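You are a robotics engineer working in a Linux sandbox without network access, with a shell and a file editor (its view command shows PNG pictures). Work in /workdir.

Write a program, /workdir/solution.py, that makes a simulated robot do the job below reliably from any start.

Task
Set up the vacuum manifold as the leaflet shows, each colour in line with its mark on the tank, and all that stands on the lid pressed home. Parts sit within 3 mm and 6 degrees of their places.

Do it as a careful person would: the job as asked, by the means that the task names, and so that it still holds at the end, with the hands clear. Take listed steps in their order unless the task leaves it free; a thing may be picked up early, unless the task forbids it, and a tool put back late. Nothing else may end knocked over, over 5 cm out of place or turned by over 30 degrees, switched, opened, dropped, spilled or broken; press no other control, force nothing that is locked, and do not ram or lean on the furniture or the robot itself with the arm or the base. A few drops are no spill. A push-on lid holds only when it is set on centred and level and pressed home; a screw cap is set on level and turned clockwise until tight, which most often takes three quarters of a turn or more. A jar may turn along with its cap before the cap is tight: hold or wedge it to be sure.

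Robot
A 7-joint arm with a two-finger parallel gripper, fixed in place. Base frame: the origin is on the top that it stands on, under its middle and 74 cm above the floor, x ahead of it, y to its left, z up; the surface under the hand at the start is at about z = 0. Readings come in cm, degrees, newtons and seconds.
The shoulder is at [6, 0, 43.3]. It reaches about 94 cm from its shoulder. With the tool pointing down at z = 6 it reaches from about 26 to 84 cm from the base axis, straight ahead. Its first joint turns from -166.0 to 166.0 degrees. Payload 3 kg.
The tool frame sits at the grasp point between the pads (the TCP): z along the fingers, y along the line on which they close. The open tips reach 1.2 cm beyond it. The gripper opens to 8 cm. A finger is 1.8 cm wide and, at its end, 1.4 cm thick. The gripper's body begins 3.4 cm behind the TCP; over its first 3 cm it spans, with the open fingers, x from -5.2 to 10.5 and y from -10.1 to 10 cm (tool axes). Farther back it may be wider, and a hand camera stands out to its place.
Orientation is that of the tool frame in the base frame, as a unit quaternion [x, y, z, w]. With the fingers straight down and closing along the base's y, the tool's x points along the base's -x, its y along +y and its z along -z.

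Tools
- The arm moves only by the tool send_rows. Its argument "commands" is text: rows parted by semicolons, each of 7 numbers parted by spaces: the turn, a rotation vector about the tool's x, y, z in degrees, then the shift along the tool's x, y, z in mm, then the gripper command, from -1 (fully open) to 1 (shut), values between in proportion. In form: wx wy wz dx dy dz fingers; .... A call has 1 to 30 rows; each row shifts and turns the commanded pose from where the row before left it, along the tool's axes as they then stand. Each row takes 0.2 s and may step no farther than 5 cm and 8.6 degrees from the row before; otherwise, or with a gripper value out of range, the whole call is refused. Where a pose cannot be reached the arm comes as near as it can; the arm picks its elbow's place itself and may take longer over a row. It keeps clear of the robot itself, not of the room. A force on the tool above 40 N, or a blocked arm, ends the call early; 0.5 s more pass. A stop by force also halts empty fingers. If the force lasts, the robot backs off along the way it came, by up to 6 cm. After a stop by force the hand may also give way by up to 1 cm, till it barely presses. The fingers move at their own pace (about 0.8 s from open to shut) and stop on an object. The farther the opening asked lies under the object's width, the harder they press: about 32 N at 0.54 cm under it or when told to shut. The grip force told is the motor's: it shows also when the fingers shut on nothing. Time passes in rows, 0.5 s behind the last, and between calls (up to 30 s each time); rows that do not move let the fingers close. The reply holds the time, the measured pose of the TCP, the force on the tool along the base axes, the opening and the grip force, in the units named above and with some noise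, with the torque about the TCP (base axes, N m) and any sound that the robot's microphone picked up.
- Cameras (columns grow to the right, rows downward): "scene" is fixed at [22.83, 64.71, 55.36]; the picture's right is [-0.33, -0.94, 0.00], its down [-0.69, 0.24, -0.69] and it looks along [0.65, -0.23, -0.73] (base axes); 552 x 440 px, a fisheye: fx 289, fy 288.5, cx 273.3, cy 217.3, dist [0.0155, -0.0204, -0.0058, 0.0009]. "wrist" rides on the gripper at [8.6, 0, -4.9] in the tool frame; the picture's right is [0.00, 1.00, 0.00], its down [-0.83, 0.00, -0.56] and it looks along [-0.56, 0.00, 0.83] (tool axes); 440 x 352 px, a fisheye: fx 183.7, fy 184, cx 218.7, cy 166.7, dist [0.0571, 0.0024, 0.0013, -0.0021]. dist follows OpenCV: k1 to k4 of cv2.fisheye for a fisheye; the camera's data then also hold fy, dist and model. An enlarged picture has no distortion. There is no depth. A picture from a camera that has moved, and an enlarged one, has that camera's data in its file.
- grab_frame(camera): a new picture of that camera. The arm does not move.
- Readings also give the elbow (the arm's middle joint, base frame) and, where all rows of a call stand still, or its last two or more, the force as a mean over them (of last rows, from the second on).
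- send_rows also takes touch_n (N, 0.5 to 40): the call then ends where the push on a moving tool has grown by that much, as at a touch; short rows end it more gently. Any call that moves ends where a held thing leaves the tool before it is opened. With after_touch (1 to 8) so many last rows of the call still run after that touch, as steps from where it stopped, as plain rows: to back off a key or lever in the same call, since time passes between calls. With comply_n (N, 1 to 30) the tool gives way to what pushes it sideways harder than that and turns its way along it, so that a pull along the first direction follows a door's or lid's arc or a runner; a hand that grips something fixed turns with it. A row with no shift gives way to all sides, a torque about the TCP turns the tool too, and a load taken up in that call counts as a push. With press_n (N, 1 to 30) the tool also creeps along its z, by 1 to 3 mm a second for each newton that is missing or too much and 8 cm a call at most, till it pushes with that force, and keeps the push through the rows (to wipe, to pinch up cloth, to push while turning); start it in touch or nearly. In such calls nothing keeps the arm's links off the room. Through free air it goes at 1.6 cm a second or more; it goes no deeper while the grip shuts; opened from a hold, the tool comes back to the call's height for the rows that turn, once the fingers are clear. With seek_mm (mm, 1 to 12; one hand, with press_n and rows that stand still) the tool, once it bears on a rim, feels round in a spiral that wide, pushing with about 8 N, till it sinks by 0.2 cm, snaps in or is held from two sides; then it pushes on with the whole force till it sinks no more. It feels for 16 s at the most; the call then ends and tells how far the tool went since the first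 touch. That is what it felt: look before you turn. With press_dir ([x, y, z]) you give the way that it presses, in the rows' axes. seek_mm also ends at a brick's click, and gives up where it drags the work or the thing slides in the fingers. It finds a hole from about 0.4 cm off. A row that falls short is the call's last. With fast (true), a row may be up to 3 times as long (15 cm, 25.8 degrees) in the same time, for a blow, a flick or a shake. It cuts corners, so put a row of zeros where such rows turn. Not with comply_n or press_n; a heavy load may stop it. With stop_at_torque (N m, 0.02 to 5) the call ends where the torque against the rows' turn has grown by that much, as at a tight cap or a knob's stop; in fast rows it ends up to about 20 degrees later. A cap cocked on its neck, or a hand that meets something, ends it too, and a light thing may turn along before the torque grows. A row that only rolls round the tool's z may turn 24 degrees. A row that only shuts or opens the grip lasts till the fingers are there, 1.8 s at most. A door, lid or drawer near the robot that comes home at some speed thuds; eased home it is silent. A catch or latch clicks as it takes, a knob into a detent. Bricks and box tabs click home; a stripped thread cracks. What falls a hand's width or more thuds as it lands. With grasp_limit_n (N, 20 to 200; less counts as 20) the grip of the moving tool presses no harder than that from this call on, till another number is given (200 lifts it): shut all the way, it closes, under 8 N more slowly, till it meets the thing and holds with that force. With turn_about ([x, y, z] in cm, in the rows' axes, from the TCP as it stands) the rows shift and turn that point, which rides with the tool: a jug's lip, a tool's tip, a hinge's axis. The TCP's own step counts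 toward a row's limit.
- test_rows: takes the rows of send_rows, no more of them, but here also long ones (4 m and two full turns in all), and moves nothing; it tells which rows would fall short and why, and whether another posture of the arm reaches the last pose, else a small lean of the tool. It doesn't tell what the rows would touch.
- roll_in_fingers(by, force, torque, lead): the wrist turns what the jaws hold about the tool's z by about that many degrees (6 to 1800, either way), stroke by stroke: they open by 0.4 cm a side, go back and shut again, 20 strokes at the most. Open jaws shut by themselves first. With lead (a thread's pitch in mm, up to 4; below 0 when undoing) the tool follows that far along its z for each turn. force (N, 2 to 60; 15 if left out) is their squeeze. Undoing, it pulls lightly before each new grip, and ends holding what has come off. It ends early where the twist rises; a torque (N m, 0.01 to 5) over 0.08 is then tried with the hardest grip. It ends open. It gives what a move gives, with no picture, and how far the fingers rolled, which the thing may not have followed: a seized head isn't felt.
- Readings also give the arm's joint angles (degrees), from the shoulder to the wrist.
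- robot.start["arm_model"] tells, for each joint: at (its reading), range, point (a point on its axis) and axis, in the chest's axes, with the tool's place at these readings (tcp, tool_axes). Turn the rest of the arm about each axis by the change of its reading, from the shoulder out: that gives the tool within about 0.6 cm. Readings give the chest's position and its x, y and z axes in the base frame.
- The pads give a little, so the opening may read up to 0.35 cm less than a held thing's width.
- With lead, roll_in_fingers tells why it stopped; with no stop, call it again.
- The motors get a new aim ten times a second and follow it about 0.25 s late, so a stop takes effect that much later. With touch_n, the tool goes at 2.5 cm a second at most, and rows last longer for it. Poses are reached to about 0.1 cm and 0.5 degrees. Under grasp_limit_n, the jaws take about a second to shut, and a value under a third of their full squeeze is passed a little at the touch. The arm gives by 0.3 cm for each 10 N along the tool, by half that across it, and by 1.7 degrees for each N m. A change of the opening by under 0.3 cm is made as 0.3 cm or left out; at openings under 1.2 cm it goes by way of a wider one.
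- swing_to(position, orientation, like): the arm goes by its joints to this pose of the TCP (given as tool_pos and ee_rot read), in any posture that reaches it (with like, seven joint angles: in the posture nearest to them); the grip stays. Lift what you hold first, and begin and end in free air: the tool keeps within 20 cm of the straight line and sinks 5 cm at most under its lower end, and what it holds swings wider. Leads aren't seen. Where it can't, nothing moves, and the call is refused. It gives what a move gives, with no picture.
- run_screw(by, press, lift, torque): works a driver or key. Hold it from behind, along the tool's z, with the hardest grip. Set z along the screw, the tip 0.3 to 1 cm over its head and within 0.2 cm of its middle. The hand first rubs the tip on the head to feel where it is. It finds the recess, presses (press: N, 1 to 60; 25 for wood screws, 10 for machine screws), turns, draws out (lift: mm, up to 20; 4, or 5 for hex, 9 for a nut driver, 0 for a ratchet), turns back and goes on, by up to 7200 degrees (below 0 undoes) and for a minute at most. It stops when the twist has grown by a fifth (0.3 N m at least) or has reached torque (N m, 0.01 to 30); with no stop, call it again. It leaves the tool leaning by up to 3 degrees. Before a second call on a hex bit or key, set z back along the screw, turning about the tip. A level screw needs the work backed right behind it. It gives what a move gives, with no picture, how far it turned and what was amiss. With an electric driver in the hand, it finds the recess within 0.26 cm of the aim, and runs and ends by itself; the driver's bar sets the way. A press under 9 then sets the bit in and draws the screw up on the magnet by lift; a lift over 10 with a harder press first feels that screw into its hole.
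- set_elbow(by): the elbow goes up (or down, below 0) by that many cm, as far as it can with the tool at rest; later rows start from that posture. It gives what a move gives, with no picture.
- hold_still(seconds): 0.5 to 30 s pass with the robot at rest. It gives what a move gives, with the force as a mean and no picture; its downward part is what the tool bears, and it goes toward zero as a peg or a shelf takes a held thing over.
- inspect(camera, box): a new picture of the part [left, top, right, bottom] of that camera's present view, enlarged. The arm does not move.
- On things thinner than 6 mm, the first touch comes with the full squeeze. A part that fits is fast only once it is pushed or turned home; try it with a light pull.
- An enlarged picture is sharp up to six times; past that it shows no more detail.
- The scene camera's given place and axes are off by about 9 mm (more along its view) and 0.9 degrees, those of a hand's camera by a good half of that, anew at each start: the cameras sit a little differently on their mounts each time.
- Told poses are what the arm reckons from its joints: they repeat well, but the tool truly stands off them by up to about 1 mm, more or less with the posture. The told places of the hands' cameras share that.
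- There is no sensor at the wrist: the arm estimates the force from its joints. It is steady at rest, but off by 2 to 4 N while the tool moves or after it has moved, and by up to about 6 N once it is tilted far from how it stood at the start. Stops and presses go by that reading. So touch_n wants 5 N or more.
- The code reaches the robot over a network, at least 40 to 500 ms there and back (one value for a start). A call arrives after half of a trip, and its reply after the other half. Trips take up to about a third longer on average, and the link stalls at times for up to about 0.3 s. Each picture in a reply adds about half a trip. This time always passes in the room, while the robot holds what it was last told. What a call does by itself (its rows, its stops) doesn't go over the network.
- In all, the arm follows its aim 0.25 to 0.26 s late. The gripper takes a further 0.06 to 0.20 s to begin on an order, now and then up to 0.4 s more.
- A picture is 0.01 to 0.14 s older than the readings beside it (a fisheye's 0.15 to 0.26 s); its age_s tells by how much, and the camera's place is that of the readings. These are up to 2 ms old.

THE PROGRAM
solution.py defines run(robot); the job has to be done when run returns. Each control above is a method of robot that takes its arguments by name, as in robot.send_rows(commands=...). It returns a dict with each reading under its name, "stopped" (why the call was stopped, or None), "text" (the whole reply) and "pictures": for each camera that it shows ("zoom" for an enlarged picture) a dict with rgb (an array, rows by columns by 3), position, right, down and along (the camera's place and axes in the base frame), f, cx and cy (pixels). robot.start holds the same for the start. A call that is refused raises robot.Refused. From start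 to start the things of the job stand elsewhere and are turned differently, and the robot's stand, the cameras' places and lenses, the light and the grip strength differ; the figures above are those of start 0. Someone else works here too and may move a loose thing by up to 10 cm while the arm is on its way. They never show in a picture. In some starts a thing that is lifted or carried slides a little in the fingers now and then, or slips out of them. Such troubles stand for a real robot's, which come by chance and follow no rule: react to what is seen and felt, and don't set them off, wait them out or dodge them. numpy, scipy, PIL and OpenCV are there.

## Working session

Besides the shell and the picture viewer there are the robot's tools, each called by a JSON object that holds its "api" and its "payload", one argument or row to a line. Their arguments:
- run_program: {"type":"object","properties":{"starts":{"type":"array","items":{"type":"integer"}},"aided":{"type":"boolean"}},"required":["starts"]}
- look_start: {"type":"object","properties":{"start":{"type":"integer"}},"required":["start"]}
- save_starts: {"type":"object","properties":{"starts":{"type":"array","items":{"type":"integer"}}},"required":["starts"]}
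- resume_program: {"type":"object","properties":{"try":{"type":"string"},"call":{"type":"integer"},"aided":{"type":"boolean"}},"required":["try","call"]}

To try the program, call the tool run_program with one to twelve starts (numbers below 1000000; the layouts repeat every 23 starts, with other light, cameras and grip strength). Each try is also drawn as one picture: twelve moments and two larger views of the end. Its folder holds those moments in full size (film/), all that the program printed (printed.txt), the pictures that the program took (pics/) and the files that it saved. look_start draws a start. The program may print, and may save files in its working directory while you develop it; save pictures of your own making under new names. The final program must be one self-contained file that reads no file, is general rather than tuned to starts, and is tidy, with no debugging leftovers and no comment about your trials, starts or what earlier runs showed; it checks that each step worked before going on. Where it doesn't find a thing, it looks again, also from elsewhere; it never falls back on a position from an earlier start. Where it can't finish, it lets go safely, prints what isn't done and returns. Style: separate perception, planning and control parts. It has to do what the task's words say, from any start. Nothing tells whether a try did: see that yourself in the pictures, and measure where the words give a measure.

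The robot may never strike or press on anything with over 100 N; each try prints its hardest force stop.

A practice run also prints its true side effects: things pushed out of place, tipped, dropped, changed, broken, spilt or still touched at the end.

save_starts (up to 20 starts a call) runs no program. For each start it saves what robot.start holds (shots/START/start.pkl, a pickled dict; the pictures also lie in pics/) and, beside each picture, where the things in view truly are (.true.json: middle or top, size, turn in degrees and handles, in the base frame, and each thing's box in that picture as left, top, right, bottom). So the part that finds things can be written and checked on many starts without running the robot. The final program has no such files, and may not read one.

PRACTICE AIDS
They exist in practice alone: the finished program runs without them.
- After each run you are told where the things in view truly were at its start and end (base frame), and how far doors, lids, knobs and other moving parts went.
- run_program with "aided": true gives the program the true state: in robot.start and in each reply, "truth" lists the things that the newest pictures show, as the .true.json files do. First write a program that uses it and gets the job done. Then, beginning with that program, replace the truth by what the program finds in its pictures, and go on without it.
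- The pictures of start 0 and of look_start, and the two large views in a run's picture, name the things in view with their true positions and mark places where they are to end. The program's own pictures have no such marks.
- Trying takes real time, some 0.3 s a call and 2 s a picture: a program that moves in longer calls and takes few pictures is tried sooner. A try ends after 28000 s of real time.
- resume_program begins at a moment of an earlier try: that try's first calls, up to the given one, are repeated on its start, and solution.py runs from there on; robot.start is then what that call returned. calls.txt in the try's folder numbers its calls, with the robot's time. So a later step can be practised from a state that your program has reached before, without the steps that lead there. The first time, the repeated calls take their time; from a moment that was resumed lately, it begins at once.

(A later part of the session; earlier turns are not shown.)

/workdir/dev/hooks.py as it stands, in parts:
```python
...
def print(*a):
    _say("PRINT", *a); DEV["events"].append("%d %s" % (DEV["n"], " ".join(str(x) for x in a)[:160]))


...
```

```bash
cd /workdir; cat > solution.py <<'E'
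import cv2
def run(robot):
    print(robot.start["text"])
    r = robot.hold_still(seconds=0.5); print(r["text"])
    r = robot.grab_frame(camera="wrist")
    r = robot.grab_frame(camera="scene")
    for t in (r.get("truth") or {}).get("things", []) if isinstance(r.get("truth"), dict) else (r.get("truth") or []):
        if "lid" in t["name"] or "holder" in t["name"]: print(t)
E
```

```text
(no output)
```

{"api": "resume_program", "payload": {
  "try": "057_start349",
  "call": 124,
  "aided": true
}}

```text
start 349: the program ran to its end; ended at 204 s after 3 calls; force stops 2, the hardest at 40 N; side effects: spe lid is still touched; picture: runs/058_start349/film.png
truly, at the start (base frame, cm): manifold tank middle [50.1, 25.1, 4.3], turned -130.0 degrees; vial carrier middle [70.1, 46.1, 3.2], turned -135.0 degrees; manifold lid middle [30.2, 0.6, 1.9], turned -138.0 degrees; red vial middle [51.4, 49.0, 3.3], turned -161.0 degrees; yellow vial middle [60.8, 52.3, 3.3], turned -161.0 degrees; green vial middle [46.7, 47.4, 3.3], turned -161.0 degrees; blue vial middle [56.1, 50.7, 3.3], turned -161.0 degrees; red tap middle [54.2, 56.2, 2.9], turned -161.0 degrees; red cartridge middle [23.6, 16.5, 4.3], turned -130.0 degrees; yellow tap middle [44.8, 52.9, 2.9], turned -161.0 degrees; yellow cartridge middle [30.0, 24.2, 4.3], turned -130.0 degrees; green tap middle [58.9, 57.8, 2.9], turned -161.0 degrees; green cartridge middle [26.8, 20.3, 4.3], turned -130.0 degrees; blue tap middle [49.5, 54.5, 2.9], turned -161.0 degrees; blue cartridge middle [33.3, 28.0, 4.3], turned -130.0 degrees; black stopper middle [29.0, 31.5, 2.3], turned -130.0 degrees
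truly, at the end (base frame, cm): manifold tank middle [50.1, 25.1, 4.3], turned -130.0 degrees; vial carrier middle [50.7, 26.0, 4.4], turned -130.0 degrees; manifold lid middle [30.1, 0.6, 1.9], turned -138.0 degrees; red vial middle [55.0, 31.2, 4.5], turned 170.0 degrees; yellow vial middle [52.9, 28.8, 4.5], turned -85.0 degrees; green vial middle [48.4, 23.3, 4.5], turned -175.0 degrees; blue vial middle [46.3, 20.8, 4.5], turned -175.0 degrees; red tap middle [54.2, 56.2, 2.9], turned -161.0 degrees; red cartridge middle [23.6, 16.5, 4.3], turned -130.0 degrees; yellow tap middle [44.8, 52.9, 2.9], turned -161.0 degrees; yellow cartridge middle [30.0, 24.2, 4.3], turned -130.0 degrees; green cartridge middle [26.8, 20.3, 4.3], turned -130.0 degrees; blue tap middle [49.5, 54.5, 2.9], turned -161.0 degrees; blue cartridge middle [33.3, 28.0, 4.3], turned -130.0 degrees; black stopper middle [29.0, 31.5, 2.3], turned -130.0 degrees; black stopper middle [25.8, 27.7, 2.3], turned -130.0 degrees
time_s: 201.7
tool_pos: [30.22, 0.68, 3.34]
ee_rot: [-0.359, 0.928, -0.037, -0.097]
wrist_force: [2.3, -0.9, 0.6]
torque: [0.04, -0.07, -0.08]
opening: 2.46
finger_force: 33.4
joint angles: [22.6, 37.6, -17.0, 164.6, -18.7, -11.5, -16.2]
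elbow: [30.51, 7.59, 63.51]
joints allow a turn about the tool's z of: [230.0, -260.0]
chest position: [-0.02, -0.01, 43.31]
chest axes: [[1.0, 0.0, -0.0001], [0.0, 1.0, -0.0001], [0.0001, 0.0001, 1.0]]
stops so far: 2, the hardest at 40 N
stopped in row 1: the force on the tool passed its limit at 40 N (the readings are from after the stop); the commanded pose is now the measured one
time_s: 203.3
tool_pos: [30.22, 0.69, 3.32]
ee_rot: [-0.36, 0.927, -0.037, -0.097]
wrist_force: [2.1, 0.0, 0.1]
mean force: [0.9, -0.86, 2.88]
torque: [0.11, -0.16, -0.06]
opening: 2.46
finger_force: 33.9
joint angles: [22.7, 37.6, -17.0, 164.6, -18.7, -11.6, -16.2]
elbow: [30.51, 7.59, 63.51]
chest position: [-0.02, -0.01, 43.31]
chest axes: [[1.0, 0.0, -0.0001], [0.0, 1.0, 0.0], [0.0001, 0.0, 1.0]]
stops so far: 2, the hardest at 40 N
{'name': 'manifold lid', 'centre': [30.1, 0.7, 1.9], 'size': [23.4, 8.0, 3.8], 'yaw': -138.0, 'tilt': 0, 'foot_top_z': [0.0, 3.8]}
```

{"api": "resume_program", "payload": {
  "try": "057_start349",
  "call": 123,
  "aided": true
}}

```text
start 349: the program ran to its end; ended at 203 s after 3 calls; force stops 2, the hardest at 40 N; side effects: spe lid is still touched; picture: runs/059_start349/film.png
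truly, at the start (base frame, cm): manifold tank middle [50.1, 25.1, 4.3], turned -130.0 degrees; vial carrier middle [70.1, 46.1, 3.2], turned -135.0 degrees; manifold lid middle [30.2, 0.6, 1.9], turned -138.0 degrees; red vial middle [51.4, 49.0, 3.3], turned -161.0 degrees; yellow vial middle [60.8, 52.3, 3.3], turned -161.0 degrees; green vial middle [46.7, 47.4, 3.3], turned -161.0 degrees; blue vial middle [56.1, 50.7, 3.3], turned -161.0 degrees; red tap middle [54.2, 56.2, 2.9], turned -161.0 degrees; red cartridge middle [23.6, 16.5, 4.3], turned -130.0 degrees; yellow tap middle [44.8, 52.9, 2.9], turned -161.0 degrees; yellow cartridge middle [30.0, 24.2, 4.3], turned -130.0 degrees; green tap middle [58.9, 57.8, 2.9], turned -161.0 degrees; green cartridge middle [26.8, 20.3, 4.3], turned -130.0 degrees; blue tap middle [49.5, 54.5, 2.9], turned -161.0 degrees; blue cartridge middle [33.3, 28.0, 4.3], turned -130.0 degrees; black stopper middle [29.0, 31.5, 2.3], turned -130.0 degrees
truly, at the end (base frame, cm): manifold tank middle [50.1, 25.1, 4.3], turned -130.0 degrees; vial carrier middle [50.7, 26.0, 4.4], turned -130.0 degrees; manifold lid middle [30.2, 0.7, 1.9], turned -138.0 degrees; red vial middle [55.0, 31.2, 4.5], turned 170.0 degrees; yellow vial middle [52.9, 28.8, 4.5], turned -85.0 degrees; green vial middle [48.4, 23.3, 4.5], turned -175.0 degrees; blue vial middle [46.3, 20.8, 4.5], turned -175.0 degrees; red tap middle [54.2, 56.2, 2.9], turned -161.0 degrees; red cartridge middle [23.6, 16.5, 4.3], turned -130.0 degrees; yellow tap middle [44.8, 52.9, 2.9], turned -161.0 degrees; yellow cartridge middle [30.0, 24.2, 4.3], turned -130.0 degrees; green cartridge middle [26.8, 20.3, 4.3], turned -130.0 degrees; blue tap middle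 [49.5, 54.5, 2.9], turned -161.0 degrees; blue cartridge middle [33.3, 28.0, 4.3], turned -130.0 degrees; black stopper middle [29.0, 31.5, 2.3], turned -130.0 degrees; black stopper middle [25.8, 27.7, 2.3], turned -130.0 degrees
time_s: 200.9
tool_pos: [30.21, 0.7, 3.34]
ee_rot: [-0.36, 0.927, -0.038, -0.097]
wrist_force: [1.4, 0.9, 1.4]
mean force: [0.17, -1.11, 3.57]
torque: [-0.26, 0.15, -0.03]
opening: 2.46
finger_force: 34.2
joint angles: [22.8, 37.6, -17.1, 164.6, -18.7, -11.6, -16.2]
elbow: [30.5, 7.59, 63.5]
joints allow a turn about the tool's z of: [230.0, -260.0]
chest position: [-0.02, -0.01, 43.31]
chest axes: [[1.0, 0.0, 0.0], [0.0, 1.0, 0.0], [0.0, 0.0, 1.0]]
stops so far: 1, the hardest at 40 N
stopped in row 1: the force on the tool passed its limit at 40 N (the readings are from after the stop); the commanded pose is now the measured one
time_s: 201.7
tool_pos: [30.22, 0.68, 3.34]
ee_rot: [-0.359, 0.928, -0.037, -0.097]
wrist_force: [2.3, -0.9, 0.6]
mean force: [0.17, -0.03, 5.7]
torque: [0.04, -0.07, -0.08]
opening: 2.46
finger_force: 33.7
joint angles: [22.6, 37.6, -17.0, 164.6, -18.7, -11.5, -16.2]
elbow: [30.5, 7.59, 63.5]
chest position: [-0.02, -0.01, 43.31]
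chest axes: [[1.0, 0.0, -0.0001], [0.0, 1.0, -0.0001], [0.0001, 0.0001, 1.0]]
stops so far: 2, the hardest at 40 N
stopped: the force on the tool passed its limit at 40 N (the readings are from after the stop); the commanded pose is now the measured one
{'name': 'manifold lid', 'centre': [30.2, 0.7, 1.9], 'size': [23.4, 8.0, 3.8], 'yaw': -138.0, 'tilt': 0, 'foot_top_z': [0.0, 3.8]}
```

{"api": "resume_program", "payload": {
  "try": "057_start349",
  "call": 122,
  "aided": true
}}

```text
start 349: the program ran to its end; ended at 201 s after 3 calls; force stops 0; side effects: none; picture: runs/060_start349/film.png
truly, at the start (base frame, cm): manifold tank middle [50.1, 25.1, 4.3], turned -130.0 degrees; vial carrier middle [70.1, 46.1, 3.2], turned -135.0 degrees; manifold lid middle [30.2, 0.6, 1.9], turned -138.0 degrees; red vial middle [51.4, 49.0, 3.3], turned -161.0 degrees; yellow vial middle [60.8, 52.3, 3.3], turned -161.0 degrees; green vial middle [46.7, 47.4, 3.3], turned -161.0 degrees; blue vial middle [56.1, 50.7, 3.3], turned -161.0 degrees; red tap middle [54.2, 56.2, 2.9], turned -161.0 degrees; red cartridge middle [23.6, 16.5, 4.3], turned -130.0 degrees; yellow tap middle [44.8, 52.9, 2.9], turned -161.0 degrees; yellow cartridge middle [30.0, 24.2, 4.3], turned -130.0 degrees; green tap middle [58.9, 57.8, 2.9], turned -161.0 degrees; green cartridge middle [26.8, 20.3, 4.3], turned -130.0 degrees; blue tap middle [49.5, 54.5, 2.9], turned -161.0 degrees; blue cartridge middle [33.3, 28.0, 4.3], turned -130.0 degrees; black stopper middle [29.0, 31.5, 2.3], turned -130.0 degrees
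truly, at the end (base frame, cm): manifold tank middle [50.1, 25.1, 4.3], turned -130.0 degrees; vial carrier middle [50.7, 26.0, 4.4], turned -130.0 degrees; manifold lid middle [30.2, 0.6, 1.9], turned -138.0 degrees; red vial middle [55.0, 31.2, 4.5], turned 170.0 degrees; yellow vial middle [52.9, 28.8, 4.5], turned -85.0 degrees; green vial middle [48.4, 23.3, 4.5], turned -175.0 degrees; blue vial middle [46.3, 20.8, 4.5], turned -175.0 degrees; red tap middle [54.2, 56.2, 2.9], turned -161.0 degrees; red cartridge middle [23.6, 16.5, 4.3], turned -130.0 degrees; yellow tap middle [44.8, 52.9, 2.9], turned -161.0 degrees; yellow cartridge middle [30.0, 24.2, 4.3], turned -130.0 degrees; green cartridge middle [26.8, 20.3, 4.3], turned -130.0 degrees; blue tap middle [49.5, 54.5, 2.9], turned -161.0 degrees; blue cartridge middle [33.3, 28.0, 4.3], turned -130.0 degrees; black stopper middle [29.0, 31.5, 2.3], turned -130.0 degrees; black stopper middle [25.8, 27.7, 2.3], turned -130.0 degrees
time_s: 199.5
tool_pos: [30.2, 0.69, 3.31]
ee_rot: [-0.359, 0.928, -0.037, -0.098]
wrist_force: [0.8, -1.4, 1.5]
torque: [0.16, -0.1, 0.1]
opening: 3.68
finger_force: 0.2
joint angles: [22.6, 37.6, -17.0, 164.5, -18.7, -11.3, -16.2]
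elbow: [30.51, 7.59, 63.51]
joints allow a turn about the tool's z of: [230.0, -260.0]
chest position: [-0.02, -0.01, 43.31]
chest axes: [[1.0, 0.0, 0.0], [0.0, 1.0, 0.0], [0.0, 0.0, 1.0]]
time_s: 200.6
tool_pos: [30.2, 0.68, 3.33]
ee_rot: [-0.359, 0.928, -0.037, -0.098]
wrist_force: [0.7, -1.4, 1.4]
mean force: [0.68, -1.39, 1.5]
torque: [0.14, -0.11, 0.12]
opening: 3.68
finger_force: 0.0
joint angles: [22.6, 37.6, -17.0, 164.5, -18.7, -11.4, -16.2]
elbow: [30.51, 7.59, 63.51]
chest position: [-0.02, -0.01, 43.31]
chest axes: [[1.0, 0.0, 0.0], [0.0, 1.0, 0.0], [0.0, 0.0, 1.0]]
{'name': 'manifold lid', 'centre': [30.2, 0.6, 1.9], 'size': [23.4, 8.0, 3.8], 'yaw': -138.0, 'tilt': 0, 'foot_top_z': [0.0, 3.8]}
```

```bash
cd /workdir; cp dev/final_057.py solution.py; cmp solution.py runs/057_start359/solution.py && echo same; ls runs/057_start352/film; python - <<'E'
import cv2, numpy as np
ims=[]
for s in (348,349,350,351,352,353,354,355,356,358,359):
    import glob
    f=sorted(glob.glob(f'runs/057_start{s}/film/*'))
    im=cv2.imread(f'runs/057_start{s}/film.png')[600:1000,700:1220]
    im=cv2.resize(im,(416,320)); cv2.putText(im,str(s),(4,312),0,0.7,(0,255,255),2); ims.append(im)
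ims.append(np.zeros_like(ims[0]))
cv2.imwrite('v/a.png',np.vstack([np.hstack(ims[i:i+4]) for i in range(0,12,4)]))
E
grep -n -i -E "open\(|pickle|truth|imwrite|debug|TODO|start [0-9]|trial" solution.py | head
```

```text
same
00_0s.png
01_33s.png
02_68s.png
03_95s.png
04_120s.png
05_154s.png
06_217s.png
07_269s.png
08_339s.png
09_420s.png
10_576s.png
11_655s.png
```

View /workdir/v/a.png

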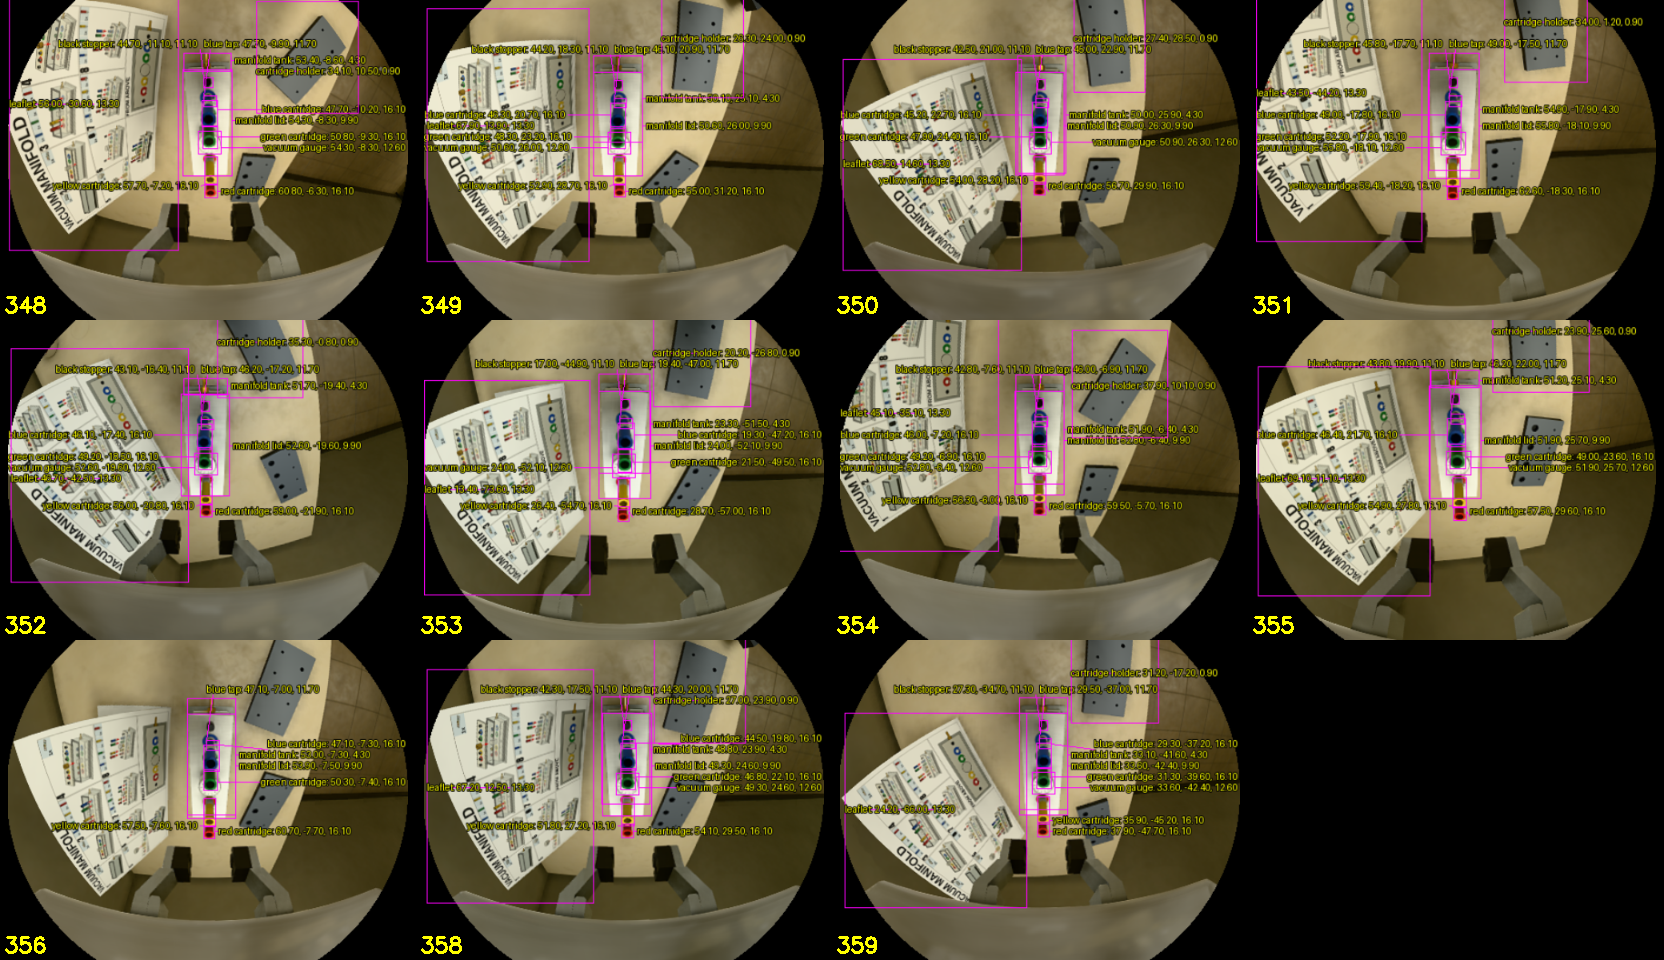

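```bash
cd /workdir; python - <<'E'
import cv2, numpy as np, glob
ims=[]
for s in (352,353,356):
    fs=sorted(glob.glob(f'runs/057_start{s}/pics/*_zoom.png'), key=lambda f:int(f.split('/')[-1].split('_')[0]))
    for f in (fs[-22], fs[-16], fs[-10], fs[-4]):
        im=cv2.imread(f); k=400/max(im.shape[:2]); im=cv2.resize(im,None,fx=k,fy=k,interpolation=cv2.INTER_AREA)
        c=np.zeros((400,400,3),np.uint8); c[:im.shape[0],:im.shape[1]]=im
        cv2.putText(c,f"{s} {f.split('/')[-1][:3]}",(4,18),0,0.6,(0,255,255),2); ims.append(c)
cv2.imwrite('v/a.png',np.vstack([np.hstack(ims[i:i+4]) for i in range(0,12,4)]))
E
```

```text
(no output)
```

View /workdir/v/a.png

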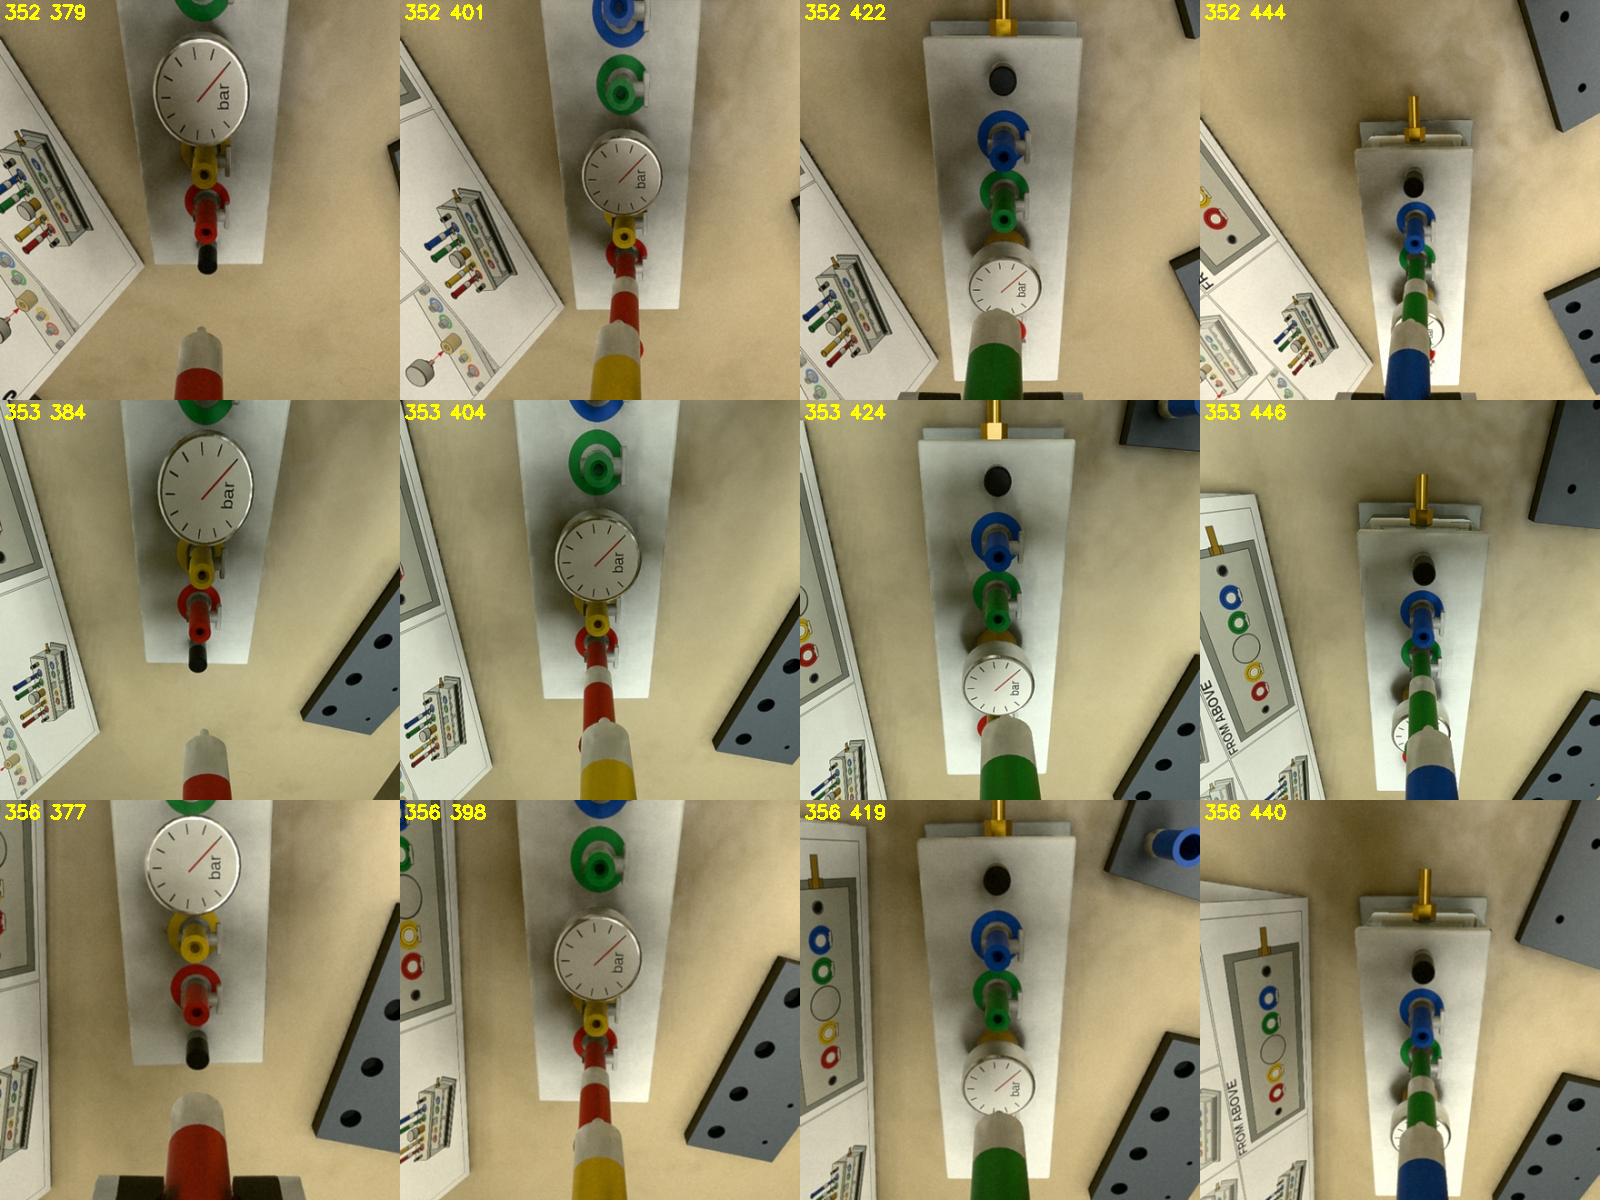

